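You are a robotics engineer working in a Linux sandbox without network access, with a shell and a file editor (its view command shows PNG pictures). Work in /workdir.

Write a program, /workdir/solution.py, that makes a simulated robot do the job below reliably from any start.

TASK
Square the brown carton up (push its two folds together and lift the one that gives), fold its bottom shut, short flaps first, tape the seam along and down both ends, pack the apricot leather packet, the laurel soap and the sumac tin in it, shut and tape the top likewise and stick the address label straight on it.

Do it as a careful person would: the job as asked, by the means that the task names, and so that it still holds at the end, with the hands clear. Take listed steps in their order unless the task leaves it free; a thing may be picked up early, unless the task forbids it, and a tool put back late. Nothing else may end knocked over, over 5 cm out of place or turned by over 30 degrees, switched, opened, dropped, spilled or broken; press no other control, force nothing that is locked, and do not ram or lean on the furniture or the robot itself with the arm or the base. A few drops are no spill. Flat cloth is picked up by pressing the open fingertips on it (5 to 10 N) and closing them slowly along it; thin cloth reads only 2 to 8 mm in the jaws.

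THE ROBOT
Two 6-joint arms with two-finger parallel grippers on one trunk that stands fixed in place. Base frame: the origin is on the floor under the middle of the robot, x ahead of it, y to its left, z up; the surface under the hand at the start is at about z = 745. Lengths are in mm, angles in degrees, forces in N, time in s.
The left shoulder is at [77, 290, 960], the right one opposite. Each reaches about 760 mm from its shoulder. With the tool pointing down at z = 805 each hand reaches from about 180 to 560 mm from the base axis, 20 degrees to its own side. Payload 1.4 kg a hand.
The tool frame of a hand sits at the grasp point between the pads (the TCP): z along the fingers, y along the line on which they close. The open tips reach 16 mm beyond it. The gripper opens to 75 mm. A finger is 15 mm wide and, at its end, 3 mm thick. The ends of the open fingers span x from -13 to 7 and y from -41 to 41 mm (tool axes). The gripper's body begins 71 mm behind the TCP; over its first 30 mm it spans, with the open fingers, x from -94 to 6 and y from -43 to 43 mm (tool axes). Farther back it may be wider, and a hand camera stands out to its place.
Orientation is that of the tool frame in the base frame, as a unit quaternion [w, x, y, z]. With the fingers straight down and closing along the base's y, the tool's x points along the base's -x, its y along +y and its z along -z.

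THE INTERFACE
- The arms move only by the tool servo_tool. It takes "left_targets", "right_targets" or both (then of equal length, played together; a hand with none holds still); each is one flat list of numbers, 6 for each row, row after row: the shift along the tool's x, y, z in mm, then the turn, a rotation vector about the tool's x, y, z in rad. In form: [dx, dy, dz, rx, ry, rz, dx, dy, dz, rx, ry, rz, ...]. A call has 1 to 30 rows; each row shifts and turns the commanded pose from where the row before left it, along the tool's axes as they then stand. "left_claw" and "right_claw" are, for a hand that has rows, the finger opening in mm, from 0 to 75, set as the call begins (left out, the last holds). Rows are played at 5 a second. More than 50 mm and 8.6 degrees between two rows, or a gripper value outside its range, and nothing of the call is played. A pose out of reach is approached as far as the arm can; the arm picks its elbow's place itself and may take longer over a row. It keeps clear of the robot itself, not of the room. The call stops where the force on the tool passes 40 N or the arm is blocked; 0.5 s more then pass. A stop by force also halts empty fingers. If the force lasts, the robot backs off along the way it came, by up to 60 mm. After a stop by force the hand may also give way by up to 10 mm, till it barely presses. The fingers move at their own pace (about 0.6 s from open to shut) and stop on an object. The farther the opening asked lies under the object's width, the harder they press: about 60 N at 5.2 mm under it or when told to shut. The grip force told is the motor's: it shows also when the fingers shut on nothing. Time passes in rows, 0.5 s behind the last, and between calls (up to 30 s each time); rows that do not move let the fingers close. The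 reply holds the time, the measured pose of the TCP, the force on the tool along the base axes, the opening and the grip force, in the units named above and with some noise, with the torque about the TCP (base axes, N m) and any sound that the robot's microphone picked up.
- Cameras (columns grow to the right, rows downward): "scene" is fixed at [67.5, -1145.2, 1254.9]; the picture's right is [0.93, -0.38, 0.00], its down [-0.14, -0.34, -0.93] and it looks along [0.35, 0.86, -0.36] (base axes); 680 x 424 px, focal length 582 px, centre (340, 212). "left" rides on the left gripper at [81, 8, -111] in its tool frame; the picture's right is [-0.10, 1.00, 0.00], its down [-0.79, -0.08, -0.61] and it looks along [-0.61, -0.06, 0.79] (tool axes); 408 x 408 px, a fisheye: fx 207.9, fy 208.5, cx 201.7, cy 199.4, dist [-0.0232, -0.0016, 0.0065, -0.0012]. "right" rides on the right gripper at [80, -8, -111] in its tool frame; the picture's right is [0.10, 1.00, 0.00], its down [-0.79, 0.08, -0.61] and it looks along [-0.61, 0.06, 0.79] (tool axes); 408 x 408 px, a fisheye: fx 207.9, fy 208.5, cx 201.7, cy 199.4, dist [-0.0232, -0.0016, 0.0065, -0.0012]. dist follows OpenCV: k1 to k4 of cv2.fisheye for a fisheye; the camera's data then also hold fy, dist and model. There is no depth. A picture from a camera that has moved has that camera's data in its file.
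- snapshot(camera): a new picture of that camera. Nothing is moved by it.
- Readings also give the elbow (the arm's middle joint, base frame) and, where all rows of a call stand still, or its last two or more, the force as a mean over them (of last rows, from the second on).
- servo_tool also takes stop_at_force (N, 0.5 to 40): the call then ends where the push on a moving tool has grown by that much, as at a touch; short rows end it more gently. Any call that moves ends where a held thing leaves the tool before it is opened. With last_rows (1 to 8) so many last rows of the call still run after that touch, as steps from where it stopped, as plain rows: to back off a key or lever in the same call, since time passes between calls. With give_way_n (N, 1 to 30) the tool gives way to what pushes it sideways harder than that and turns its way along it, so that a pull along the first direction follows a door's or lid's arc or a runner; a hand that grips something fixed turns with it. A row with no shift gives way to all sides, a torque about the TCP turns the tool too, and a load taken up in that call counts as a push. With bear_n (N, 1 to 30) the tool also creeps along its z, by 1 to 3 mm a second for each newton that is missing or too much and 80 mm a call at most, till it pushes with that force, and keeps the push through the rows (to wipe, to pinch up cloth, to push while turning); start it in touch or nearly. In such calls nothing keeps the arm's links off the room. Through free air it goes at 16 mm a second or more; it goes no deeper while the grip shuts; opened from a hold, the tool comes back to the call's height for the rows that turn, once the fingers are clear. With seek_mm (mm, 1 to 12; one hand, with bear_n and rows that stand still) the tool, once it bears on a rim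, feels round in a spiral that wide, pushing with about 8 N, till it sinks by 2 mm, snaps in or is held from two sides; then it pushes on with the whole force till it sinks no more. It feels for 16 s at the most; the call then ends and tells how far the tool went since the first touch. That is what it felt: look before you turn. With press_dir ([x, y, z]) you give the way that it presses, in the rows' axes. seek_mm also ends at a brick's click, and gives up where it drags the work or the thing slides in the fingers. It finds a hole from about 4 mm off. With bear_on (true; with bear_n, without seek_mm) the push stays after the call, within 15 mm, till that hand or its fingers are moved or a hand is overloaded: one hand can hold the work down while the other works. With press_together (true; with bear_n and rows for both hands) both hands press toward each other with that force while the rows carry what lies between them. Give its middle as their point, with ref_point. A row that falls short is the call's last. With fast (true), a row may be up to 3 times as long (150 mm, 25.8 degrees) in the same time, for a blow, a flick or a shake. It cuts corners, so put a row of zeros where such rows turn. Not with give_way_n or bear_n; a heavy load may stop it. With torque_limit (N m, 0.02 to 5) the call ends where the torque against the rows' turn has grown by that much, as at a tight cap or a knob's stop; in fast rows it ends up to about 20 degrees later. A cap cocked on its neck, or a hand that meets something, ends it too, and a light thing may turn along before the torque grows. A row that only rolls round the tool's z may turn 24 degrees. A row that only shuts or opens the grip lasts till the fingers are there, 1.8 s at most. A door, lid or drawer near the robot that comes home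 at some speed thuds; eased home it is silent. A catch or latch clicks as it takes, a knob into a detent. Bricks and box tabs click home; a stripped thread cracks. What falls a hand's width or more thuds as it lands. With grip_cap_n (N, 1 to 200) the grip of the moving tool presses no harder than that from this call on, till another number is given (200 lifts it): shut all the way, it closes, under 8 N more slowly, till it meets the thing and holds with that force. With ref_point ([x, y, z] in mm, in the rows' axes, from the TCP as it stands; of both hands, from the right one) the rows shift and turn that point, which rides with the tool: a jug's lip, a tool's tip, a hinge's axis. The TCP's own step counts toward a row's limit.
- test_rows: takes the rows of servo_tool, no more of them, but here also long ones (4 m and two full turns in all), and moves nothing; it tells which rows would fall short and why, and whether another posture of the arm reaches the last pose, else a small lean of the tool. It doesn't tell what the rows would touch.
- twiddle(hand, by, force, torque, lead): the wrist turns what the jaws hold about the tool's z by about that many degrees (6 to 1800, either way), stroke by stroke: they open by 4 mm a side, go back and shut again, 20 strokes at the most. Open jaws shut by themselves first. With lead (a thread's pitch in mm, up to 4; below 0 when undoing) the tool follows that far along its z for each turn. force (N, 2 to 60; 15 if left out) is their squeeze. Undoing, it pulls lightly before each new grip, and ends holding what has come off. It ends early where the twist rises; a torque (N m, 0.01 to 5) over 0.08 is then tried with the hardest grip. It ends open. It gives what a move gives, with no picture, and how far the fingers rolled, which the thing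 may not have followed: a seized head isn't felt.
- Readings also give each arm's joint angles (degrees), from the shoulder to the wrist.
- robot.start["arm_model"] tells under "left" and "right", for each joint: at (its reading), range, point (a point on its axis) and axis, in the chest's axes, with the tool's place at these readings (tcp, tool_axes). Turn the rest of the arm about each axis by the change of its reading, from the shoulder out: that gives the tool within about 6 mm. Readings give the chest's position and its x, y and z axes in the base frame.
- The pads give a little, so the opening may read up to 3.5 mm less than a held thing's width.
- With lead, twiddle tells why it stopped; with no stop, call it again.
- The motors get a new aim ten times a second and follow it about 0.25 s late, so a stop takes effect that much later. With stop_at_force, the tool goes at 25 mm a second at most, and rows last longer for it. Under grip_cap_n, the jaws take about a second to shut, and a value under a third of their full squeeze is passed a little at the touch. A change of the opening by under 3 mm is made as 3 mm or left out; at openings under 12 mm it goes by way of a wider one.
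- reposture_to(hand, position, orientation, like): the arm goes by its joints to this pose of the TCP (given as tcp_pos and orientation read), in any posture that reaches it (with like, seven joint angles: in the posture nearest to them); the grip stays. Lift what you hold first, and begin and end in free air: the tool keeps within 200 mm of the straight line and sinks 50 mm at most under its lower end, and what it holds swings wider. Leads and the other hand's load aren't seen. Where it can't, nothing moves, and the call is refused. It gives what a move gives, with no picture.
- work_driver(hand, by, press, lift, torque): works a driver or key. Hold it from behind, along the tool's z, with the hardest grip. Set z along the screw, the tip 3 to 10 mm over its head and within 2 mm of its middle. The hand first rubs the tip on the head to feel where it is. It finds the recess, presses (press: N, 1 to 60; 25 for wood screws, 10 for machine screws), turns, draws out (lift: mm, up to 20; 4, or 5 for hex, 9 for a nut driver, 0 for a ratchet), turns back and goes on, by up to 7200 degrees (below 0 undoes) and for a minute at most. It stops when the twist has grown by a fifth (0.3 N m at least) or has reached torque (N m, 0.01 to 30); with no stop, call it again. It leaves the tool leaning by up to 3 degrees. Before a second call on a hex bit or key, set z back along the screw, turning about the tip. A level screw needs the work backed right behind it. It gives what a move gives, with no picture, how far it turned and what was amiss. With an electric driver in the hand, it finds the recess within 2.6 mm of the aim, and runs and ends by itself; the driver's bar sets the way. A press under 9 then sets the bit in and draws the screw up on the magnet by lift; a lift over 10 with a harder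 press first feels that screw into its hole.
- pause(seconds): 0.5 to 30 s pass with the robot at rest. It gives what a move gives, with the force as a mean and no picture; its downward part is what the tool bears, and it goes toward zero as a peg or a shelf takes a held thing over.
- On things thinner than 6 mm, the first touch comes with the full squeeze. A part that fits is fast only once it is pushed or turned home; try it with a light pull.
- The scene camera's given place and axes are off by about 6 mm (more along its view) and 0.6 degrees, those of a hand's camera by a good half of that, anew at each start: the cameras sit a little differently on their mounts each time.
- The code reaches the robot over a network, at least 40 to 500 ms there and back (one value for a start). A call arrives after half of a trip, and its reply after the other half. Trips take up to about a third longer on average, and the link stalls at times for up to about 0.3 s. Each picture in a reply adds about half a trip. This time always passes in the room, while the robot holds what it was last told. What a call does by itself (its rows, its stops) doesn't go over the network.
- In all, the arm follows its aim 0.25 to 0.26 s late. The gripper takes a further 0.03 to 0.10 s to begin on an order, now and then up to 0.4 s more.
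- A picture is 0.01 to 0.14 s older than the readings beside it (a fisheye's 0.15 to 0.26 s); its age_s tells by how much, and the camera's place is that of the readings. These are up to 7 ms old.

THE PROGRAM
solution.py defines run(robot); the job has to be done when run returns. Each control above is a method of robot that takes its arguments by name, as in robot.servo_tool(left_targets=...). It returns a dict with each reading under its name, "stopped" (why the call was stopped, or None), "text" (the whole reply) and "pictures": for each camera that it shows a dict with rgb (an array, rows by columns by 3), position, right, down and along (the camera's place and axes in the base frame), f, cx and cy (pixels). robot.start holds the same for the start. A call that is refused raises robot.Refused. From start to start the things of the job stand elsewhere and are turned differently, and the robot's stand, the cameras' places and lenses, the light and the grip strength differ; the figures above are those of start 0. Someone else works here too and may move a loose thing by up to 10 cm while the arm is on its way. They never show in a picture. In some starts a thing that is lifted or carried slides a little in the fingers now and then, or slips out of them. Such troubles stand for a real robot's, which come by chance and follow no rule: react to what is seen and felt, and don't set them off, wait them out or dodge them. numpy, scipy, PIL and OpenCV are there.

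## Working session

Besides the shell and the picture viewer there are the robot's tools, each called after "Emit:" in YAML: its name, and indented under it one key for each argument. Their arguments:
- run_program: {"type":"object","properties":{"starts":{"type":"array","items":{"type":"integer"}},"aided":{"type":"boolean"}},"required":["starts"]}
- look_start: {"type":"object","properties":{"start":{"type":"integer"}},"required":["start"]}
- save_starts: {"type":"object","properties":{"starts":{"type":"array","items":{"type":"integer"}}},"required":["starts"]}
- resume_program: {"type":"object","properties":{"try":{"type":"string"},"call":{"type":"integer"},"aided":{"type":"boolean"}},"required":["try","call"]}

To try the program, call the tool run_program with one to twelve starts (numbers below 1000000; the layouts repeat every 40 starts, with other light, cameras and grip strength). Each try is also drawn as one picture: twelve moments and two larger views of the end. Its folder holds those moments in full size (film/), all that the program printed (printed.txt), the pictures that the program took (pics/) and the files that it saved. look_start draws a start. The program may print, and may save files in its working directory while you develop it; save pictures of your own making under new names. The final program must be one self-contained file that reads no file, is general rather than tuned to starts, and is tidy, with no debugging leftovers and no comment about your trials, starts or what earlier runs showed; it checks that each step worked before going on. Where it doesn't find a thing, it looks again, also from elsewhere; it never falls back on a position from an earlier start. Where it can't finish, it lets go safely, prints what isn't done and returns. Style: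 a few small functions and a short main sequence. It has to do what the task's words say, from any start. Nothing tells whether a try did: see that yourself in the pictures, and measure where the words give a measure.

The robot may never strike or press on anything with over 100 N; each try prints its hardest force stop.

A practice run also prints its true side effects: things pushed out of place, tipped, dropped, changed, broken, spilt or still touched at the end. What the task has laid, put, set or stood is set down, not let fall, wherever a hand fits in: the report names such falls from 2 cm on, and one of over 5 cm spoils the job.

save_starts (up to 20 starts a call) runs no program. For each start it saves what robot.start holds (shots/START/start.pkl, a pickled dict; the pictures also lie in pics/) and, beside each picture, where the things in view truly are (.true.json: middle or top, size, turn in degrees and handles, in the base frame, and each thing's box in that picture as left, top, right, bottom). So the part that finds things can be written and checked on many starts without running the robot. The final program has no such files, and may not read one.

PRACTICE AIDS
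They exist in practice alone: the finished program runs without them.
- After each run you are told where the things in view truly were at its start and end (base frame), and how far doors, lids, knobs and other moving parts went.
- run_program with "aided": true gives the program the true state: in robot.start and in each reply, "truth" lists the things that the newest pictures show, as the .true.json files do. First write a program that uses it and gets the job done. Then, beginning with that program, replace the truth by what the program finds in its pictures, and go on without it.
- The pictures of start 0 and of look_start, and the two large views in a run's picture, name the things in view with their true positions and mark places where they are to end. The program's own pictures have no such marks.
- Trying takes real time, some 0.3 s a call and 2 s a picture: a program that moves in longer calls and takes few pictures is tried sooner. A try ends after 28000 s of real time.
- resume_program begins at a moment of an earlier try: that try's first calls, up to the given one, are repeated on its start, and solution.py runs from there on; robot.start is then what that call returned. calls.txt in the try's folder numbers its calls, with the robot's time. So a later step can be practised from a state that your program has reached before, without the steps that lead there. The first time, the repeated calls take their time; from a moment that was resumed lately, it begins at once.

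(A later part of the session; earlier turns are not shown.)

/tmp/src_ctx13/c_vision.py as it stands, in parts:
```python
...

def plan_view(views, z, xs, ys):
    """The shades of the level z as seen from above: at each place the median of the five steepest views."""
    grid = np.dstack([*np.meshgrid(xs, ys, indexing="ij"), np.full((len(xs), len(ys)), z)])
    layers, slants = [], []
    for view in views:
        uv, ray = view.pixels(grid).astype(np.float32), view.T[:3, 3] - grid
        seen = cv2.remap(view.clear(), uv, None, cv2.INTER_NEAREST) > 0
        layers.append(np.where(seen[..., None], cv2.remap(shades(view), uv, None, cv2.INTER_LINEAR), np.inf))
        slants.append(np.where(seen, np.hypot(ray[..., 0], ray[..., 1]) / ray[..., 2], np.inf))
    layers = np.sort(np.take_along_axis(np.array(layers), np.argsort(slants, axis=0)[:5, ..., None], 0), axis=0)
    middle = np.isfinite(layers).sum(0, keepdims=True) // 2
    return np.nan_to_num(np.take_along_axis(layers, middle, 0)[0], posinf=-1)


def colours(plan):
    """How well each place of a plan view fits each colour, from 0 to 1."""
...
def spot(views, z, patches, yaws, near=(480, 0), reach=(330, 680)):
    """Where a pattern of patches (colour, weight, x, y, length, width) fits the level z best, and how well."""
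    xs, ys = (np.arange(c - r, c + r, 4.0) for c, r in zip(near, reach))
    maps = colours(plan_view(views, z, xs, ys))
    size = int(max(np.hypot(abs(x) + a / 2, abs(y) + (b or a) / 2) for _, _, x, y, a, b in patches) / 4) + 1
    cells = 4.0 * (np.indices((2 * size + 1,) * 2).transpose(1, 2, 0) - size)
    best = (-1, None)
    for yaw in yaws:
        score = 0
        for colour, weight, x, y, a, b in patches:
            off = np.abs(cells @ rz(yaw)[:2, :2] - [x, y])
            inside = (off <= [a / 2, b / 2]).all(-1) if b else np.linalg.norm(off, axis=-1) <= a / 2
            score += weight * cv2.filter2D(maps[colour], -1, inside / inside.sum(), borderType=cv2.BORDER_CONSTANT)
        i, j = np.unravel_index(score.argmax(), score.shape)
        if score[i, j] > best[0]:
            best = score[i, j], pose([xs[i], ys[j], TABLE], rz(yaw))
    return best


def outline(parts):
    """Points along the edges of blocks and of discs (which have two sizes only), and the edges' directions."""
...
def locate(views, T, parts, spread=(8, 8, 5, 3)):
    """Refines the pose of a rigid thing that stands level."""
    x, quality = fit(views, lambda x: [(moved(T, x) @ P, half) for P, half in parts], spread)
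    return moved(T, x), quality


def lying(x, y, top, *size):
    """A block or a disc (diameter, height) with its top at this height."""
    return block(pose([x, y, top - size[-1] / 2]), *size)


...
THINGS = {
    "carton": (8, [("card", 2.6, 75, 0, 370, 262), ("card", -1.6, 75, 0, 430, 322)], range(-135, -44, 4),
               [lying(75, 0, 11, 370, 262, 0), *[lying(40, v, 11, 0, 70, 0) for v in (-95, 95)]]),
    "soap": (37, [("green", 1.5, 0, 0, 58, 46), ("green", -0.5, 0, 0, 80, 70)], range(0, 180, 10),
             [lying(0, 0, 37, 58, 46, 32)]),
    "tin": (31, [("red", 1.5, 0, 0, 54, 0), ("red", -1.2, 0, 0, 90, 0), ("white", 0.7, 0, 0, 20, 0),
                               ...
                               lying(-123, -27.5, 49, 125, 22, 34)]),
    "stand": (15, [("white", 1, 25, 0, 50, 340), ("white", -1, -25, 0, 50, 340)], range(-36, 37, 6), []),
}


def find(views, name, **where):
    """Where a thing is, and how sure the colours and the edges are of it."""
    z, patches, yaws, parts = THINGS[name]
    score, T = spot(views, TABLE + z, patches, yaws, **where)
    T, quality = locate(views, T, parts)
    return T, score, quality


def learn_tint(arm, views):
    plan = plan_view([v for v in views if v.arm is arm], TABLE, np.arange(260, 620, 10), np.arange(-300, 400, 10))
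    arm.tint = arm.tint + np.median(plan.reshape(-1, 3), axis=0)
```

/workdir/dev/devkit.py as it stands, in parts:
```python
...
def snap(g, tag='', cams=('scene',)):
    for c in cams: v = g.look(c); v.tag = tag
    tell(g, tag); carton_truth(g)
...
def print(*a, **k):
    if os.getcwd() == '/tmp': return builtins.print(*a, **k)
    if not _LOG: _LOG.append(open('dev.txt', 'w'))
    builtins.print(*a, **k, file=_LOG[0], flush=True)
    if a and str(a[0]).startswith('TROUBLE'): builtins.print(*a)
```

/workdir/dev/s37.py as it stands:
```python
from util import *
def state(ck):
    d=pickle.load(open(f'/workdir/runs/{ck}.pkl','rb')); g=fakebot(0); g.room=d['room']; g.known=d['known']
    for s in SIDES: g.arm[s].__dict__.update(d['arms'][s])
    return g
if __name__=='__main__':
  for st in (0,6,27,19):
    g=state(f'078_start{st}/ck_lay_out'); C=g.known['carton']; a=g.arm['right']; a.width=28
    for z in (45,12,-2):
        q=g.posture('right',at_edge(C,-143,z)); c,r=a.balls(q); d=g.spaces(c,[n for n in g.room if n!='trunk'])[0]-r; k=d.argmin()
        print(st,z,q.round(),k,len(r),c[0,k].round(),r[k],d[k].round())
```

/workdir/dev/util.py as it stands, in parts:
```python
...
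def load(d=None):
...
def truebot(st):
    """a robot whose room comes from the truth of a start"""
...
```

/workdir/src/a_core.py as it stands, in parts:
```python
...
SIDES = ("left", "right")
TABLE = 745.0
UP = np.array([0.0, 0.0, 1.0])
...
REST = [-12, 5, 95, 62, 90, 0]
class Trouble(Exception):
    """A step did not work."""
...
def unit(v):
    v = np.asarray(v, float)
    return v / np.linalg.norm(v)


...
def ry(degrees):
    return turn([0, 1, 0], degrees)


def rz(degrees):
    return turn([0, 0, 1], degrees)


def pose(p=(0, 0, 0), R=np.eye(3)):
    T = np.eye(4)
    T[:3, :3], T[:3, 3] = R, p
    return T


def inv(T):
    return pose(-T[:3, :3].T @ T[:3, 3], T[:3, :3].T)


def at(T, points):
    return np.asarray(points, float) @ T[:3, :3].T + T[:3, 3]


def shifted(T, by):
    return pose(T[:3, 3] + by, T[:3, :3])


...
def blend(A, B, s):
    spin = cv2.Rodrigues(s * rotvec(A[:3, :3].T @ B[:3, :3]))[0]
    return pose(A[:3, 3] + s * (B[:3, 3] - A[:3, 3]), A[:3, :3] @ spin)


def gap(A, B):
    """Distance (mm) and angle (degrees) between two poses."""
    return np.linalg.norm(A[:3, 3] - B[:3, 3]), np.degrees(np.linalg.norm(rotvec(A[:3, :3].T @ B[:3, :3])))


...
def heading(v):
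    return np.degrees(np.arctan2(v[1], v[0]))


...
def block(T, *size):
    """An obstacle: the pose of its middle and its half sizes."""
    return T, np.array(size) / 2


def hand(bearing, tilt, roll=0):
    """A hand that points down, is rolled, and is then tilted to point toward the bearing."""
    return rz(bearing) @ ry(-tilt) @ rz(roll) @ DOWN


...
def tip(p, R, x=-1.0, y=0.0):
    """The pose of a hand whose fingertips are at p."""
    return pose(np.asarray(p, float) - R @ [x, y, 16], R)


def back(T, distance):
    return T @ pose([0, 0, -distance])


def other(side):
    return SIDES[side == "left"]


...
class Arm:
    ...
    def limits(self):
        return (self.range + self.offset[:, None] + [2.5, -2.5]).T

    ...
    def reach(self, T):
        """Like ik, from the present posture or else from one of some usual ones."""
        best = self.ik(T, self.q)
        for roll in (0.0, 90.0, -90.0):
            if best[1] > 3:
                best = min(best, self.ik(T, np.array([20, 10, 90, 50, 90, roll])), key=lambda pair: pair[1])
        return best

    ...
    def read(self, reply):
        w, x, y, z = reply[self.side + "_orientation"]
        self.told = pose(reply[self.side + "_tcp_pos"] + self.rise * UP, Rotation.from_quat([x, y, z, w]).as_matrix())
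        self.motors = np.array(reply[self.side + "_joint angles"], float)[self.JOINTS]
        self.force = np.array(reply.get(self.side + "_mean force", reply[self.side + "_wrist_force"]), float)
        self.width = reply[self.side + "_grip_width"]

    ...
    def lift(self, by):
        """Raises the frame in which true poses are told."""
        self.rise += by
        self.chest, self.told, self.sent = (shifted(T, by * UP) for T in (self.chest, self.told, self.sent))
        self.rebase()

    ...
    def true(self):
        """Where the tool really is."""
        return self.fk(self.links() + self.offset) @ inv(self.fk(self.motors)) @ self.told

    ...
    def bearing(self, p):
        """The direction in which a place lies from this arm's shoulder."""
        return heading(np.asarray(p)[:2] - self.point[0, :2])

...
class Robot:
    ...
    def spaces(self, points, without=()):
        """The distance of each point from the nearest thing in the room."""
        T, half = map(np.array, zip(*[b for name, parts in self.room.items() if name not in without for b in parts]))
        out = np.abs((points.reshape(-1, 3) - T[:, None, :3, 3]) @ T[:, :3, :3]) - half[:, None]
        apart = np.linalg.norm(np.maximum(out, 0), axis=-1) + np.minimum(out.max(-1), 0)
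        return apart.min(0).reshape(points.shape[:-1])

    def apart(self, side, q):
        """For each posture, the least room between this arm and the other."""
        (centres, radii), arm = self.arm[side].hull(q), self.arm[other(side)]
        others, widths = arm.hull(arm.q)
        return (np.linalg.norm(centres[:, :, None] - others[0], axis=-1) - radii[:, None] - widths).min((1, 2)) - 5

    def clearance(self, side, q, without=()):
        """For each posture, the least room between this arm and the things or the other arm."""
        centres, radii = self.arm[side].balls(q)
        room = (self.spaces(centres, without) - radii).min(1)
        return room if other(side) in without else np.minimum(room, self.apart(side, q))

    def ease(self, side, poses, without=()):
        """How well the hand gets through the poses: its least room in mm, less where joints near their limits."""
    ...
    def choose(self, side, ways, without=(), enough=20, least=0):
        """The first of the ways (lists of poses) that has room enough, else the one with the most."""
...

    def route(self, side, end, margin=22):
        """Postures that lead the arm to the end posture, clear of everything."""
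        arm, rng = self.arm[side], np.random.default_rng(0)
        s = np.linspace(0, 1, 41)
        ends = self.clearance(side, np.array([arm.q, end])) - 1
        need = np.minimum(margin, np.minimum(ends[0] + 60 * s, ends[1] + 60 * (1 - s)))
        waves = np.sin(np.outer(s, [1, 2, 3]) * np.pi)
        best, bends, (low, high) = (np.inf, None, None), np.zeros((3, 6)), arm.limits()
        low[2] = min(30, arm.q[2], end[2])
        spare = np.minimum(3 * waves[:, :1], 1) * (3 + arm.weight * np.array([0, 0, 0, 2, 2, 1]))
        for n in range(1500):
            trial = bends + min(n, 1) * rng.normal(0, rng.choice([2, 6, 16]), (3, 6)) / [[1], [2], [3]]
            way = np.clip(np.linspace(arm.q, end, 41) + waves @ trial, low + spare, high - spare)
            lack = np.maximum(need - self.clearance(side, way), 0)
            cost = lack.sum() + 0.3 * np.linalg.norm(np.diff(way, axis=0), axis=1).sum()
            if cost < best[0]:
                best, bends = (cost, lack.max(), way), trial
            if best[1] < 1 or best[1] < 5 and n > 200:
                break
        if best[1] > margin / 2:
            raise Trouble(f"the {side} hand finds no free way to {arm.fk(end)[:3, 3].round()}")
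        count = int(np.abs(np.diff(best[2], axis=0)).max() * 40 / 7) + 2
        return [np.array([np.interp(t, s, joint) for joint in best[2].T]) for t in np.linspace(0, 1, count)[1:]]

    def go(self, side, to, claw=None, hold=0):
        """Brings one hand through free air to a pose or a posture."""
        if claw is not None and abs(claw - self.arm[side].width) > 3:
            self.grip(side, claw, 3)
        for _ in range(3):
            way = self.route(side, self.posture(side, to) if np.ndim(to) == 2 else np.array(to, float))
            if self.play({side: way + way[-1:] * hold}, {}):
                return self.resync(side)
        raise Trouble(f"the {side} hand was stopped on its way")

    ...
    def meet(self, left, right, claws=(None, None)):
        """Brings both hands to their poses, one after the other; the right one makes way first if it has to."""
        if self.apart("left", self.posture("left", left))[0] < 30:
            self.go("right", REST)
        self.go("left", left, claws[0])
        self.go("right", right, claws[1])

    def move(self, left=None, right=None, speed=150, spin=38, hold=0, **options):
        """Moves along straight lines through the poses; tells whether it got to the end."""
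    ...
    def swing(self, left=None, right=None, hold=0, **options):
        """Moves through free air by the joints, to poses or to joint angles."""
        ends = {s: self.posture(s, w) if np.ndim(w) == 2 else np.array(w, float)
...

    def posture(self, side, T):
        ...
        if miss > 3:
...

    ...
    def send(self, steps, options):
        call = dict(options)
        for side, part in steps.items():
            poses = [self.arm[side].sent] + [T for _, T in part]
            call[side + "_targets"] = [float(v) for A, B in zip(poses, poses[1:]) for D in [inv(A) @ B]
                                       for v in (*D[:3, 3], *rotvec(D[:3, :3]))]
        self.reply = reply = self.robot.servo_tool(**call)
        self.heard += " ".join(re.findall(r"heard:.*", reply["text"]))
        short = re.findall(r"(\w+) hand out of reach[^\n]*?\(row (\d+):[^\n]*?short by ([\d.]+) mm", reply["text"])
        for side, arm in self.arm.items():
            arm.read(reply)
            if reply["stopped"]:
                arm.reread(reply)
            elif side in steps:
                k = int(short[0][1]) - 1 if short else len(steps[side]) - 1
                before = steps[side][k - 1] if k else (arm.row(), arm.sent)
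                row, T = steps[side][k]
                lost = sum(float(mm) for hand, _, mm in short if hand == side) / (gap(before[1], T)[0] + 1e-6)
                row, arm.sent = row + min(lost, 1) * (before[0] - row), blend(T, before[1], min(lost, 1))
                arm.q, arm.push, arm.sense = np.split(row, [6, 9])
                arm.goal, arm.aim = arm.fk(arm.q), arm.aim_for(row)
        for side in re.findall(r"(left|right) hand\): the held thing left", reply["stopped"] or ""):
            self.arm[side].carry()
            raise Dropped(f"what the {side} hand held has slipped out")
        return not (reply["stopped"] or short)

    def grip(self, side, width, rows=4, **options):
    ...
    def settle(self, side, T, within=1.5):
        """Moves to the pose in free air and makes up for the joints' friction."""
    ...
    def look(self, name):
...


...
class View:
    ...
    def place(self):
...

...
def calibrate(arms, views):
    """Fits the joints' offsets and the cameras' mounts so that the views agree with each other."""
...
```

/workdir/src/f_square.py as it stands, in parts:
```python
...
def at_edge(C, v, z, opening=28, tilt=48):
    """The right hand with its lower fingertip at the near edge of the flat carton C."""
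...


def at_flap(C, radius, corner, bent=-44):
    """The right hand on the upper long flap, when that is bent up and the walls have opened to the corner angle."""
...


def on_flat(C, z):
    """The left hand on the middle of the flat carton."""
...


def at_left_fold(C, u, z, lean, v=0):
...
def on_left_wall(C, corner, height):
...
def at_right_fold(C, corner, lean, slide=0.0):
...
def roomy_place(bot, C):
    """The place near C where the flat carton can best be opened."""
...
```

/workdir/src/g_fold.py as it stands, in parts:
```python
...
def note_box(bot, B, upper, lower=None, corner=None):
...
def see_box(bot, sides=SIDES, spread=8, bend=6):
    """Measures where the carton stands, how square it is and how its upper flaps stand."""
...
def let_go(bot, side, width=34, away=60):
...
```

View /workdir/v/a.png

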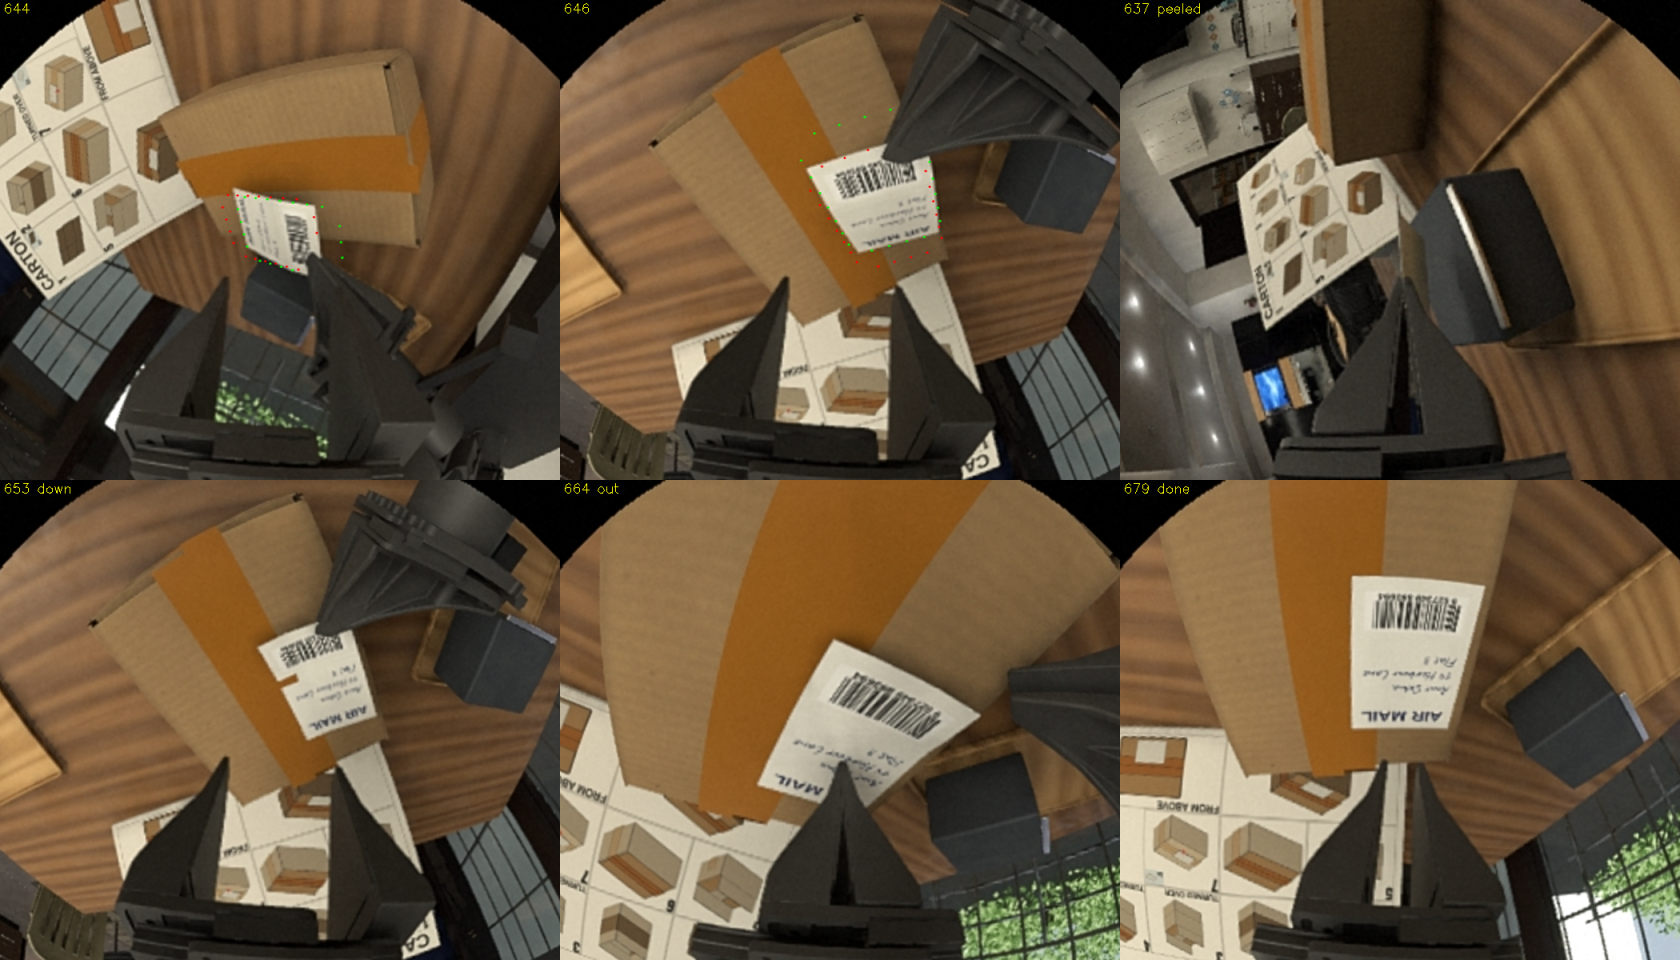

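```bash
cd /workdir/dev; cat > s52.py <<'E'
from s37 import *
def surveyed(st):
    f=sorted(glob.glob(f'/workdir/runs/0[78]*_start{st}/ck_survey.pkl'))
    if not f or 'wall' not in pickle.load(open(f[-1],'rb')).get('room',{}): return truebot(st)
    g=state(f[-1].split('runs/')[1][:-4])
    for a in g.arm.values(): a.q=np.array(REST,float); a.width=0
    return g
def detail(bot,C):
    poses={"left":dict(flat=on_flat(C,50),lf=at_left_fold(C,-126,12,5),lw=on_left_wall(C,2,0),lw35=on_left_wall(C,2,35)),
      "right":dict(e0=at_edge(C,-148,0),e32=at_edge(C,-148,32),f98=at_flap(C,98,2,-29),f48=at_flap(C,40,48),rf=at_right_fold(C,13,10,14),rf148=at_right_fold(C,148,40,135))}
    out={}
    for side in SIDES:
        arm=bot.arm[side]
        for n,T in poses[side].items():
            e=bot.ease(side,[T],("table","carton",other(side))); q,m=arm.reach(T); lo,hi=arm.limits(); lo[2]=14; mg=np.minimum(q-lo,hi-q)
            why='reach' if m>3 else f'j{mg.argmin()+1}' if abs(3*mg.min()-e)<.01 else min((k for k in bot.room if k not in('table','carton')),key=lambda k:bot.clearance(side,q,[x for x in bot.room if x!=k]+[other(side)])[0])
            out[n+':'+why]=e
    rim=at(C,outline(THINGS["carton"][3][:1])[0])
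    for k in bot.room:
        if k not in('table','carton'): out['rim:'+k]=bot.spaces(rim,[x for x in bot.room if x!=k]).min()+8
    return ' '.join(f'{k}{v:+.0f}' for k,v in sorted(out.items(),key=lambda p:p[1])[:5])
if __name__=='__main__':
  for st in map(int,sys.argv[1:]):
    g=surveyed(st); C=g.known['carton']; print(st,'stand',g.room['stand'][0][0][:2,3].round(),end=' ')
    to=roomy_place(g,C); print('   ',detail(g,to),flush=True)
E
export OMP_NUM_THREADS=1 OPENBLAS_NUM_THREADS=1; (python3 s52.py 0 23 2 3 4 5 6 7 > /tmp/o1.txt &  python3 s52.py 12 13 14 16 18 19 27 31 > /tmp/o2.txt; wait); cat /tmp/o1.txt /tmp/o2.txt | paste - - | tr -s ' \t' ' '
```

```text
0 stand [780. -90.] roomy [394.3 -26.9] -60.0 7 now -154 rim:trays+7 e32:j3+7 e0:j3+10 lw:trunk+18 lw35:trunk+18
23 stand [ 712. -154.] roomy [471.7 17.1] -91.0 8 now -228 f98:j3+8 e0:trunk+8 rim:stand+9 f48:j6+9 lf:trays+13
2 stand [719. -84.] roomy [471.4 -26.8] -84.0 8 now -158 e0:trunk+8 e32:j3+9 rim:stand+9 lf:label+11 f98:j3+15
3 stand [799. -61.] roomy [418.9 -16.4] -65.0 7 now -179 rim:trays+7 e32:j3+8 rim:label+8 e0:trunk+11 rim:stand+12
4 stand [ 743. -136.] roomy [476.2 38.3] -84.0 15 now -116 rim:stand+15 e0:trunk+15 lf:label+17 f48:j6+25 f98:j3+27
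5 stand [ 789. -101.] roomy [486. -20.4] -80.0 20 now -60 rf:trays+20 e0:trunk+20 rim:trays+22 e32:j3+23 f98:j3+38
6 stand [ 721. -109.] roomy [468. -83.] -78.0 10 now -193 rim:trays+10 e32:j3+11 rim:stand+11 e0:j3+14 rim:tin+32
7 stand [747. 48.] roomy [492.4 19.9] -85.0 20 now -80 e0:trunk+20 rf:trays+21 rim:stand+23 f48:j6+25 lf:label+31
12 stand [ 764. -178.] roomy [493. -17.1] -85.0 8 now 7 rim:trays+8 lf:label+8 rf:trays+11 lw:label+12 rim:stand+17
13 stand [ 735. -220.] roomy [484.4 28. ] -89.0 13 now -167 e0:trunk+13 f48:j6+14 rim:stand+15 f98:j3+21 lf:label+28
14 stand [793. -83.] roomy [510.3 -21.1] -92.0 17 now 7 rim:stand+17 e0:trunk+17 f48:j6+18 lf:label+19 lw:label+23
16 stand [772. -2.] roomy [464.1 -2. ] -74.0 16 now 0 lf:trays+16 rim:stand+16 e0:trunk+16 rim:trays+16 e32:j3+19
18 stand [ 775. -196.] roomy [484.8 25.6] -85.0 14 now -50 rf:trays+14 lf:label+14 e0:trunk+17 rim:trays+22 lw:label+26
19 stand [765. 21.] roomy [491.6 13.3] -94.0 12 now -94 e0:trunk+12 rim:stand+13 rim:trays+13 f48:j6+16 f98:j3+16
27 stand [807. 4.] roomy [503.4 27.1] -91.0 20 now -140 e0:trunk+20 f48:j6+21 rf:trays+25 f98:j6+28 rim:trays+35
31 stand [ 735. -288.] roomy [482.8 16.4] -86.0 13 now -76 rim:stand+13 e0:trunk+13 f48:j6+13 rf:trays+17 rim:trays+21
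```

```bash
cd /workdir; grep -v "fit" runs/082_start0/dev.txt | cut -c1-170 | head -30; grep -v "fit" runs/082_start23/dev.txt | cut -c1-170 | sed -n 4,14p; cd dev; cat > s42.py <<'E'
from s52 import *
g=state('082_start0/ck_lay_out'); C=g.known['carton']; a=g.arm['right']; a.q=np.array(REST,float)
print(detail(g,C))
for tilt in (48,44,40):
  for v,z in ((-143,32),(-143,12),(-143,0),(-135,25)):
    q,m=a.reach(at_edge(C,v,z,tilt=tilt)); print(tilt,v,z,q.round(),round(m))
for st in (2,3,7,12,13,14,18,23,31):
    t=open(f'/workdir/runs/082_start{st}/dev.txt').read(); print(st,*[l[:34] for l in t.split('\n') if l.startswith(('flat','roomy'))],sep=' | ')
E
python3 s42.py
```

```text
checkpoint survey at call 36
36  l [375.  62. 958.] e[0. 0. 0.] a0 P[0.1 0.1 0.3] w75 r [ 446. -178.  968.] e[0. 0. 0.] a0 P[0.2 0.1 0.4] w75
      soap[ 343 -368  766]y-74t0 B178 Bb0 Bt0 C[400 -17 747]y-79t0 Fb0 L2 Lb0 Lt0 R2 Rt-0 acket[465 384 760]y-177t0 c tin[ 440 -346  763]y-78t0 eeder[475 213 787]y-177t0 
flat [394.6 -26.2] -81.0 1.18 0.48
roomy [395.8 -26.7] -60.0 7 now -153
flat [394.2 -26.7] -65.0 1.18 0.52
flat [396.  -27.1] -65.0 1.14 0.52
flat [394.7 -25.3] -65.0 1.15 0.52
flat [396.8 -27.4] -64.0 1.18 0.53
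checkpoint lay_out at call 99
99  l [333.  24. 916.] e[ 0.  3. -2.] a0 P[-0.6  0.1  2.5] w0 r [ 473. -200.  925.] e[-1. -2.  1.] a0 P[-0.2  0.3  1. ] w0
     C[398 -18 747]y-62t0 Rb-0
TROUBLE the right hand cannot reach [ 316. -193.  799.] ['crack_open', 'hook_flap', 'meet', 'go', 'posture']
104 trouble l [422. -79. 809.] e[ 2.  0. -0.] a0 P[-0.4 -0.1  0.4] w50 r [ 379. -367. 1001.] e[-0.  1.  1.] a0 P[ 0.  -0.1 -0.1] w28
     Ft0
flat [439.5 -55.2] -117.0 1.16 0.54
roomy [470.1 -14.7] -92.0 7 now -227
flat [459.4  -8.3] -89.0 1.13 0.54
checkpoint lay_out at call 56
56  l [416.  40. 916.] e[ 0. -1. -2.] a0 P[-0.2  0.4  0.8] w0 r [ 444. -202.  922.] e[ 0. -0. -2.] a0 P[ 0.  -0.   0.6] w0
     Bb0 Rb-0
z 1.3972207358631294 width 5.0
72 bent l [466. -64. 772.] e[8. 1. 4.] a2 P[ -0.6  -0.2 -19.7] w50 r [ 376. -125.  831.] e[10. -0.  4.] a6 P[ 4.7  1.9 -2.8] w3
     Bb-61 C[472 -10 747]y-87t0
TROUBLE the right hand cannot reach [ 309. -131.  817.] ['crack_open', 'lift_wall', 'meet', 'go', 'posture']
79 trouble l [413.  94. 803.] e[-1.  3.  0.] a0 P[-0.  -0.4 -0.6] w0 r [ 312. -134.  824.] e[-1. -1. -1.] a0 P[ 1.5  1.1 -2.2] w36
e32:reach-58 e0:reach-45 rim:trays+9 rf:trays+19 rim:tin+23
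48 -143 32 [  5.  18. 173. -58.  75.  76.] 9
48 -143 12 [  5.  31. 173. -70.  75.  76.] 4
48 -143 0 [  5.  38. 172. -76.  75.  76.] 0
48 -135 25 [  6.  23. 172. -61.  75.  77.] 0
44 -143 32 [  6.  12. 171. -45.  77.  76.] 0
44 -143 12 [  6.  23. 171. -56.  77.  76.] 0
44 -143 0 [  6.  30. 170. -63.  77.  76.] 0
44 -135 25 [  7.  17. 169. -48.  77.  76.] 0
40 -143 32 [  7.   8. 167. -34.  78.  76.] 0
40 -143 12 [  7.  18. 168. -44.  78.  76.] 0
40 -143 0 [  7.  24. 168. -50.  78.  76.] 0
40 -135 25 [  8.  13. 166. -37.  79.  76.] 0
2 | flat [421.6 -61.6] -92.0 1.13 0.47 | roomy [473.2 -30.1] -84.0 8 now -1 | flat [472.5 -28.8] -85.0 1.11 0.51
3 | flat [414.6 -16.2] -106.0 1.1 0.51 | roomy [406.  -39.9] -62.0 10 now - | flat [384.3 -37.6] -64.0 1.2 0.51 | flat [403.2 -41. ] -60.0 1.16 0.54
7 | flat [432.1 -20.5] -90.0 1.11 0.51 | roomy [492.8  18.8] -85.0 20 now - | flat [485.7  15.4] -84.0 1.02 0.53
12 | flat [481.9 -26. ] -85.0 1.02 0.54 | roomy [482.4 -20.2] -84.0 7 now 7
13 | flat [440.6  -2.6] -107.0 1.13 0.5 | roomy [481.7  34.8] -88.0 13 now - | flat [472.   37.4] -87.0 1.18 0.5
14 | flat [485.2 -32.4] -91.0 1.07 0.48 | roomy [514.1 -28.9] -93.0 18 now 7 | flat [513.4 -28.5] -94.0 1.19 0.51
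18 | flat [438.8  -7. ] -91.0 1.1 0.5 | roomy [474.7  24.5] -82.0 15 now - | flat [466.9  16.5] -83.0 1.06 0.53
23 | flat [439.5 -55.2] -117.0 1.16 0.5 | roomy [470.1 -14.7] -92.0 7 now -2 | flat [459.4  -8.3] -89.0 1.13 0.54
31 | flat [444.3  -2.5] -96.0 0.99 0.48 | roomy [482.5  17.9] -86.0 13 now - | flat [476.9  14.5] -86.0 1.14 0.49
```

```bash
cd /workdir; cp -r src /tmp/src_ctx14a; python3 - <<'E'
import re
def sub(path, old, new, count=1):
    s=open(path).read(); assert old in s, (path, old); open(path,'w').write(s.replace(old,new,count))
A='src/a_core.py'
sub(A,'''        for _ in range(3):
            way = self.route(side, self.posture(side, to) if np.ndim(to) == 2 else np.array(to, float))
''','''        for margin in (22, 30, 38):
            way = self.route(side, self.posture(side, to) if np.ndim(to) == 2 else np.array(to, float), margin)
''')
sub(A,'def route(self, side, end, margin=22):','def route(self, side, end, margin):')
sub(A,'''        if self.apart("left", self.posture("left", left))[0] < 30:
''','''        if self.apart("left", np.linspace(self.arm["left"].q, self.posture("left", left), 9)[1:]).min() < 30:
''')
sub(A,'''        return not (reply["stopped"] or short)
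''','''        if reply["stopped"] and "stop_at_force" not in options:
            raise Trouble("a hand has met something")
        return not (reply["stopped"] or short)
''')
V='src/c_vision.py'
sub(V,'''def plan_view(views, z, xs, ys):
    """The shades of the level z as seen from above: at each place the median of the five steepest views."""
    grid = np.dstack([*np.meshgrid(xs, ys, indexing="ij"), np.full((len(xs), len(ys)), z)])
''','''def plan_view(views, T, xs, ys):
    """The shades of the level plane T as seen from above: at each place the median of the five steepest views."""
    grid = at(T, np.dstack([*np.meshgrid(xs, ys, indexing="ij"), np.zeros((len(xs), len(ys)))]))
''')
sub(V,'maps = colours(plan_view(views, z, xs, ys))','maps = colours(plan_view(views, pose(z * UP), xs, ys))')
sub(V,'''    plan = plan_view([v for v in views if v.arm is arm], TABLE, np.arange(260, 620, 10), np.arange(-300, 400, 10))
''','''    plan = plan_view([v for v in views if v.arm is arm], pose(TABLE * UP), range(260, 620, 10), range(-300, 400, 10))
''')
sub(V,'''def lying(x, y, top''','''def search(views, T, parts):
    """Like locate, for a thing that may stand a hand's width from where it is expected."""
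    ring = [(far, angle) for far, step in ((0, 360), (55, 60), (105, 36)) for angle in range(0, 360, step)]
    found = [locate(views, shifted(T, rz(angle) @ [far, 0, 0]), parts, (22, 22, 9, 2)) for far, angle in ring]
    return max(found, key=lambda pair: pair[1])


def lying(x, y, top''')
sub(V,'''    "stand": (15, [("white", 1, 25, 0, 50, 340), ("white", -1, -25, 0, 50, 340)], range(-36, 37, 6), []),
}
''','''}
STAND = [("white", 1, 25, 0, 50, 340), ("white", -1, -25, 0, 50, 340)]
# For each tray: the hand on its side, the things on it, its middle in the frame of the first of them, and its size.
TRAYS = {"gun tray": ("right", ("gun", "soap", "tin"), (-35, 34, 0), (340, 250)),
         "label tray": ("left", ("label", "packet"), (0, -44, 0), (180, 300))}
PARTS = {name: thing[3] for name, thing in THINGS.items()}
PARTS.update({name: [lying(0, 0, 12, *tray[3], 12)] for name, tray in TRAYS.items()})
''')
E
cat > src/d_survey.py <<'E'


# ---------------------------------------------------------------- looking

ITEMS = ("packet", "soap", "tin")
SURVEY = [[0, 9, 99, 72, 90, 0], [2, 33, 68, 78, 90, 80], [10, 23, 91, 58, 125, 32], [5, 0, 112, 26, 135, 80],
          [20, -3, 117, 14, 105, 11], [-8, 12, 104, 44, 90, -20], [38, 22, 88, 58, 97, 38], [36, 14, 96, 52, 80, -55],
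          [25, 8, 98, 42, 50, -80], [10, 22, 84, 73, 90, -95], [14, 3, 119, 46, 52, -12], [30, 30, 72, 66, 112, -20]]


def note(bot, name, T):
    """Remembers where a thing lies on the table and keeps the arms off it."""
    bot.known[name] = T = pose([*T[:2, 3], TABLE], T[:3, :3])
    parts = [block(P, *(2 * half[[0, 0, 1]] if len(half) == 2 else 2 * half)) for P, half in PARTS[name]]
    if name == "gun":
        parts.append(block(pose([65, -25, 34], rz(-40)), 100, 40, 52))
    bot.room[name] = [(T @ P, half) for P, half in parts]
    return T


def peek(bot, side, target, distance=270, rolls=(0, 40, -40, 80, -80)):
    """Takes a picture of a place from as steeply above as the hand can get."""
    def ways():
        for far, tilt, roll in itertools.product((1, 1.25, 1.5), (0, 15, 30, 45), rolls):
            R = hand(bot.arm[side].bearing(target), tilt, roll)
            yield [pose(target - R @ (far * distance * unit([-0.26, 0, 0.96]) + [81, 0, -111]), R)]

    bot.go(side, bot.choose(side, ways(), enough=30, least=15)[0], hold=2)
    return bot.look(side)


def look_round(bot, target):
    """Takes two pictures of a place with each hand."""
    views = []
    for side in SIDES:
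        if bot.apart(side, bot.arm[side].q)[0] < 120:
            bot.go(other(side), REST)
        views += [peek(bot, side, target, 330, rolls) for rolls in ((70, 50), (-70, -50))]
    return views


def see(bot, side, name):
    """Finds a thing where it was last seen, or else from farther off and round about that place."""
    last = bot.known[name][:3, 3]
    for far, by in ((260, (0, 0, 0)), (340, (-70, 0, 0)), (340, (0, 150, 0)), (340, (0, -150, 0))):
        try:
            views = [peek(bot, side, last + by, far, rolls) for rolls in ((40, 20, 0), (-40, -20, 0))]
        except Trouble:
            continue
        T, score, quality = find(views, name, near=last[:2], reach=(far, far))
        dbg(name, T[:3, 3], heading(T[:3, 0]).round(), round(score, 2), round(quality, 2))
        if score > 0.75 and quality > 0.45:
            return note(bot, name, T)
    raise Trouble(f"the {name} is not to be seen")


def survey(bot):
    """Looks over the table from many postures, calibrates the arms on these views and finds the things."""
    views, aside = [], np.array([-6, 0, 0, 0, 0, 8]) * bot.tries
    for k in range(len(SURVEY)):
        bot.swing(left=SURVEY[k - 4] + aside, right=SURVEY[k] + aside, hold=2)
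        views += [bot.look(side) for side in SIDES]
    if calibrate(list(bot.arm.values()), views) < 300:
        raise Trouble("the cameras' pictures do not agree")
    for arm in bot.arm.values():
        learn_tint(arm, views)
    found = {name: find(views, name) for name in THINGS}
    dbg({name: np.round(f[1:], 2).tolist() for name, f in found.items()})
    for name, (_, score, _) in found.items():
        if score < 0.4:
            raise Trouble(f"the {name} is not to be seen")
    level = np.median([T[2, 3] for T, _, _ in found.values()])
    for arm in bot.arm.values():
        arm.lift(TABLE - level)
    for view in views:
        view.place()
    for name, (T, _, _) in found.items():
        note(bot, name, T)
    survey_room(bot, views)


def survey_room(bot, views):
    """Notes the trays, the stand with the instructions, the table's right edge and the wall beyond its left one."""
    for name, (_, things, middle, _) in TRAYS.items():
        note(bot, name, locate(views, bot.known[things[0]] @ pose(middle), PARTS[name], (5, 5, 2, 3))[0])
    stand = spot(views, TABLE + 15, STAND, range(-36, 37, 6), near=(690, 0), reach=(170, 450))[1]
    bot.room["stand"] = [block(stand @ pose([0, 0, 0], ry(12)) @ pose([70, 0, 150]), 160, 440, 330)]
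    ys = np.arange(-900, 1000, 4)
    wood = colours(plan_view(views, pose(TABLE * UP), range(330, 700, 8), ys))["wood"].mean(0)
    bot.known["edge"] = ys[np.convolve(wood, np.ones(1090 // 4), "valid").argmax()]
    bot.room["wall"] = [block(pose([400, bot.known["edge"] + 1090 + 145, 1000]), 1600, 200, 1200)]
    dbg("edge", bot.known["edge"])
E
cat > src/d_trays.py <<'E'


# ---------------------------------------------------------------- making room

def rim_grips(name):
    """Poses of a hand that pinches a tray's rim, in the tray's frame; those near the middle of a side come first."""
    size = TRAYS[name][3]
    for along, tilt, about, flip in itertools.product((0, 30, -30, 70, -70, 105, -105), (0, 22, 40),
                                                      (0, 90, 180, 270), (0, 180)):
        length, width = size[::-1] if about % 180 else size
        if abs(along) < length / 2 - 25:
            yield pose(R=rz(about)) @ tip([along, width / 2 - 3, 5], hand(flip, tilt), x=3 * (tilt > 0))


def drag_tray(bot, name, to):
    """Pinches a tray's rim, slides the tray with the things on it, and looks where it got to."""
    def ways():
        for grip in rim_grips(name):
            lever = np.cross((T @ grip)[:3, 3] - T[:3, 3], way)[2]
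            if abs(lever) < 115 and (T @ grip)[1, 3] > bot.known["edge"] + 10:
                if bot.ease(side, [to @ grip, back(to @ grip, 60)], set(bot.room) - {"trunk", "wall"}) > 10:
                    yield [back(T @ grip, 60), T @ grip]

    (side, things, _, _), T = TRAYS[name], bot.known[name]
    way = unit(to[:3, 3] - T[:3, 3])
    bot.go(other(side), REST)
    bot.grip(side, 18)
    above, grip = bot.choose(side, ways(), (name, "table"), enough=4, least=-6)
    dbg("rim", at(inv(T), grip[:3, 3]), (inv(T) @ grip)[:3, 2])
    bot.go(side, above)
    bot.settle(side, back(grip, 25))
    bot.move(**{side: grip, side + "_push": -UP}, speed=30, hold=2)
    if not 2 < bot.grip(side, 0, 5) < 12:
        raise Trouble(f"the {name}'s rim is not between the fingers")
    snap(bot, "rim")
    end = to @ inv(T) @ grip
    bot.move(**{side: blend(grip, end, 0.1), side + "_push": 3 * way}, speed=20)
    bot.move(**{side: end}, speed=30, spin=6, hold=3)
    snap(bot, "slid")
    bot.move(**{side: end @ inv(bot.arm[side].true()) @ end}, speed=30, spin=6, hold=3)
    guess = bot.arm[side].true() @ inv(grip) @ T
    snap(bot, "slid")
    let_go(bot, side, 18)
    guess = pose([*guess[:2, 3], TABLE], rz(heading(guess[:3, 0])))
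    note_tray(bot, name, guess)
    see_tray(bot, name)


def note_tray(bot, name, T):
    shift = pose([*T[:2, 3], TABLE], T[:3, :3]) @ inv(bot.known[name])
    for thing in {name, *TRAYS[name][1]} & set(bot.room):
        note(bot, thing, shift @ bot.known[thing])


def see_tray(bot, name):
    T = bot.known[name]
    views = [peek(bot, TRAYS[name][0], T[:3, 3], 320, rolls) for rolls in ((40, 20, 0), (-40, -20, 0))]
    T, quality = search(views, T, PARTS[name])
    dbg(name, T[:3, 3], heading(T[:3, 0]).round(), round(quality, 2))
    if quality < 0.3:
        raise Trouble(f"the {name} is not to be seen")
    note_tray(bot, name, T)


def bring_tray(bot, name, to):
    for _ in range(3):
        far, askew = gap(bot.known[name], to)
        if far < 15 and askew < 6:
            return
        drag_tray(bot, name, to)
    raise Trouble(f"the {name} does not slide")


def make_room(bot):
    """Slides the gun's tray out of the working place, and the other one nearer if the packet is out of reach."""
    known = bot.known
    if "moves" not in known:
        known["moves"], T = {}, known["gun tray"]
        if at(T, outline(PARTS["gun tray"])[0])[:, 1].max() > -190:
            square = rz(180 * round(heading(T[:3, 0]) / 180))
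            known["moves"]["gun tray"] = T, pose([T[0, 3], max(-345, known["edge"] + 55), TABLE], square)
        beyond = np.linalg.norm(known["packet"][:2, 3] - [60, 300]) - 520
        if beyond > 25:
            known["moves"]["label tray"] = known["label tray"], shifted(known["label tray"], [-1.1 * beyond, 0, 0])
    for name, (_, to) in known["moves"].items():
        if bot.tries:
            see_tray(bot, name)
        bring_tray(bot, name, to)


def push_carton_aside(bot, y):
    """Pushes the carton to the left with two fingertips, till all of it stands beyond y."""
    B = bot.known["box"]
    way = y - outline(bot.room["carton"])[0][:, 1].min()
    if way > 0:
        start, by = backstop(B), (way + 12) * B[:3, 1] / B[1, 1]
        bot.meet(REST, shifted(start, -25 * B[:3, 1]), (None, 70))
        bot.move(right=[start, shifted(start, by)], speed=40, hold=2)
        bot.move(right=shifted(start, by - 30 * B[:3, 1]))
        note_box(bot, shifted(B, by), bot.known["upper"])
        see_box(bot)


def return_trays(bot):
    for name, (home, _) in bot.known.get("moves", {}).items():
        if name == "gun tray" and "box" in bot.known:
            push_carton_aside(bot, at(home, outline(PARTS[name])[0])[:, 1].max() + 15)
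        see_tray(bot, name)
        bring_tray(bot, name, home)
E
grep -n "trays\|def let_go\|tries" src/*.py dev/dry.py dev/util.py dev/devkit.py | cut -c1-140; grep -c "no tape" runs/082*/dev.txt runs/079*/dev.txt | tr '\n' ' '
```

```text
src/c_vision.py:123:            tries = rng.multivariate_normal(mean, cover, 500)
src/c_vision.py:124:            where = np.clip(20 + tries @ moves.T, 0, 39.99)
src/c_vision.py:127:            best = np.argsort(0.004 * (((x + tries) / spread) ** 2).sum(1) - score)[:40]
src/c_vision.py:128:            mean, cover = tries[best].mean(0), 0.8 * np.cov(tries[best].T) + 0.2 * cover
src/d_survey.py:59:    views, aside = [], np.array([-6, 0, 0, 0, 0, 8]) * bot.tries
src/d_survey.py:83:    """Notes the trays, the stand with the instructions, the table's right edge and the wall beyond its left one."""
src/d_trays.py:86:        if bot.tries:
src/d_trays.py:104:def return_trays(bot):
src/g_fold.py:67:def let_go(bot, side, width=34, away=60):
src/h_tape.py:113:def roll(bot, x, z, angle, along=0, up=0, tries=1):
src/h_tape.py:117:    for _ in range(tries):
src/h_tape.py:155:    roll(bot, 138, 4, 73, tries=2)
src/h_tape.py:156:    end = roll(bot, 126, 4, 76, -2, tries=2)[0]
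src/h_tape.py:166:        roll(bot, x, 80, 65, tries=2)
src/h_tape.py:184:    end = roll(bot, -127, top - 9, 44, 1.5, tries=2)[0]
src/j_pack.py:25:    return bot.choose(side, ways(), (name, "trays", "table"), enough=10)[0]
dev/dry.py:72:                    if d<(-8 if name=='trays' else 0): say('room '+h+' '+name,round(d),s.T[h][:3,3].round())
dev/util.py:102:    g.room["trays"]=[block(k["gun"]@pose([-21,37,6]),340,250,12),block(k["label"]@pose([0,-42,6]),180,300,12)]
runs/082_start0/dev.txt:0 runs/082_start12/dev.txt:0 runs/082_start13/dev.txt:0 runs/082_start14/dev.txt:0 runs/082_start18/dev.txt:0 runs/082_start2/dev.txt:0 runs/082_start23/dev.txt:0 runs/082_start3/dev.txt:0 runs/082_start31/dev.txt:0 runs/082_start7/dev.txt:0 runs/079_start0/dev.txt:0 runs/079_start12/dev.txt:1 runs/079_start14/dev.txt:0 runs/079_start18/dev.txt:0 runs/079_start2/dev.txt:0 runs/079_start23/dev.txt:0 runs/079_start3/dev.txt:0 runs/079_start7/dev.txt:0 
```

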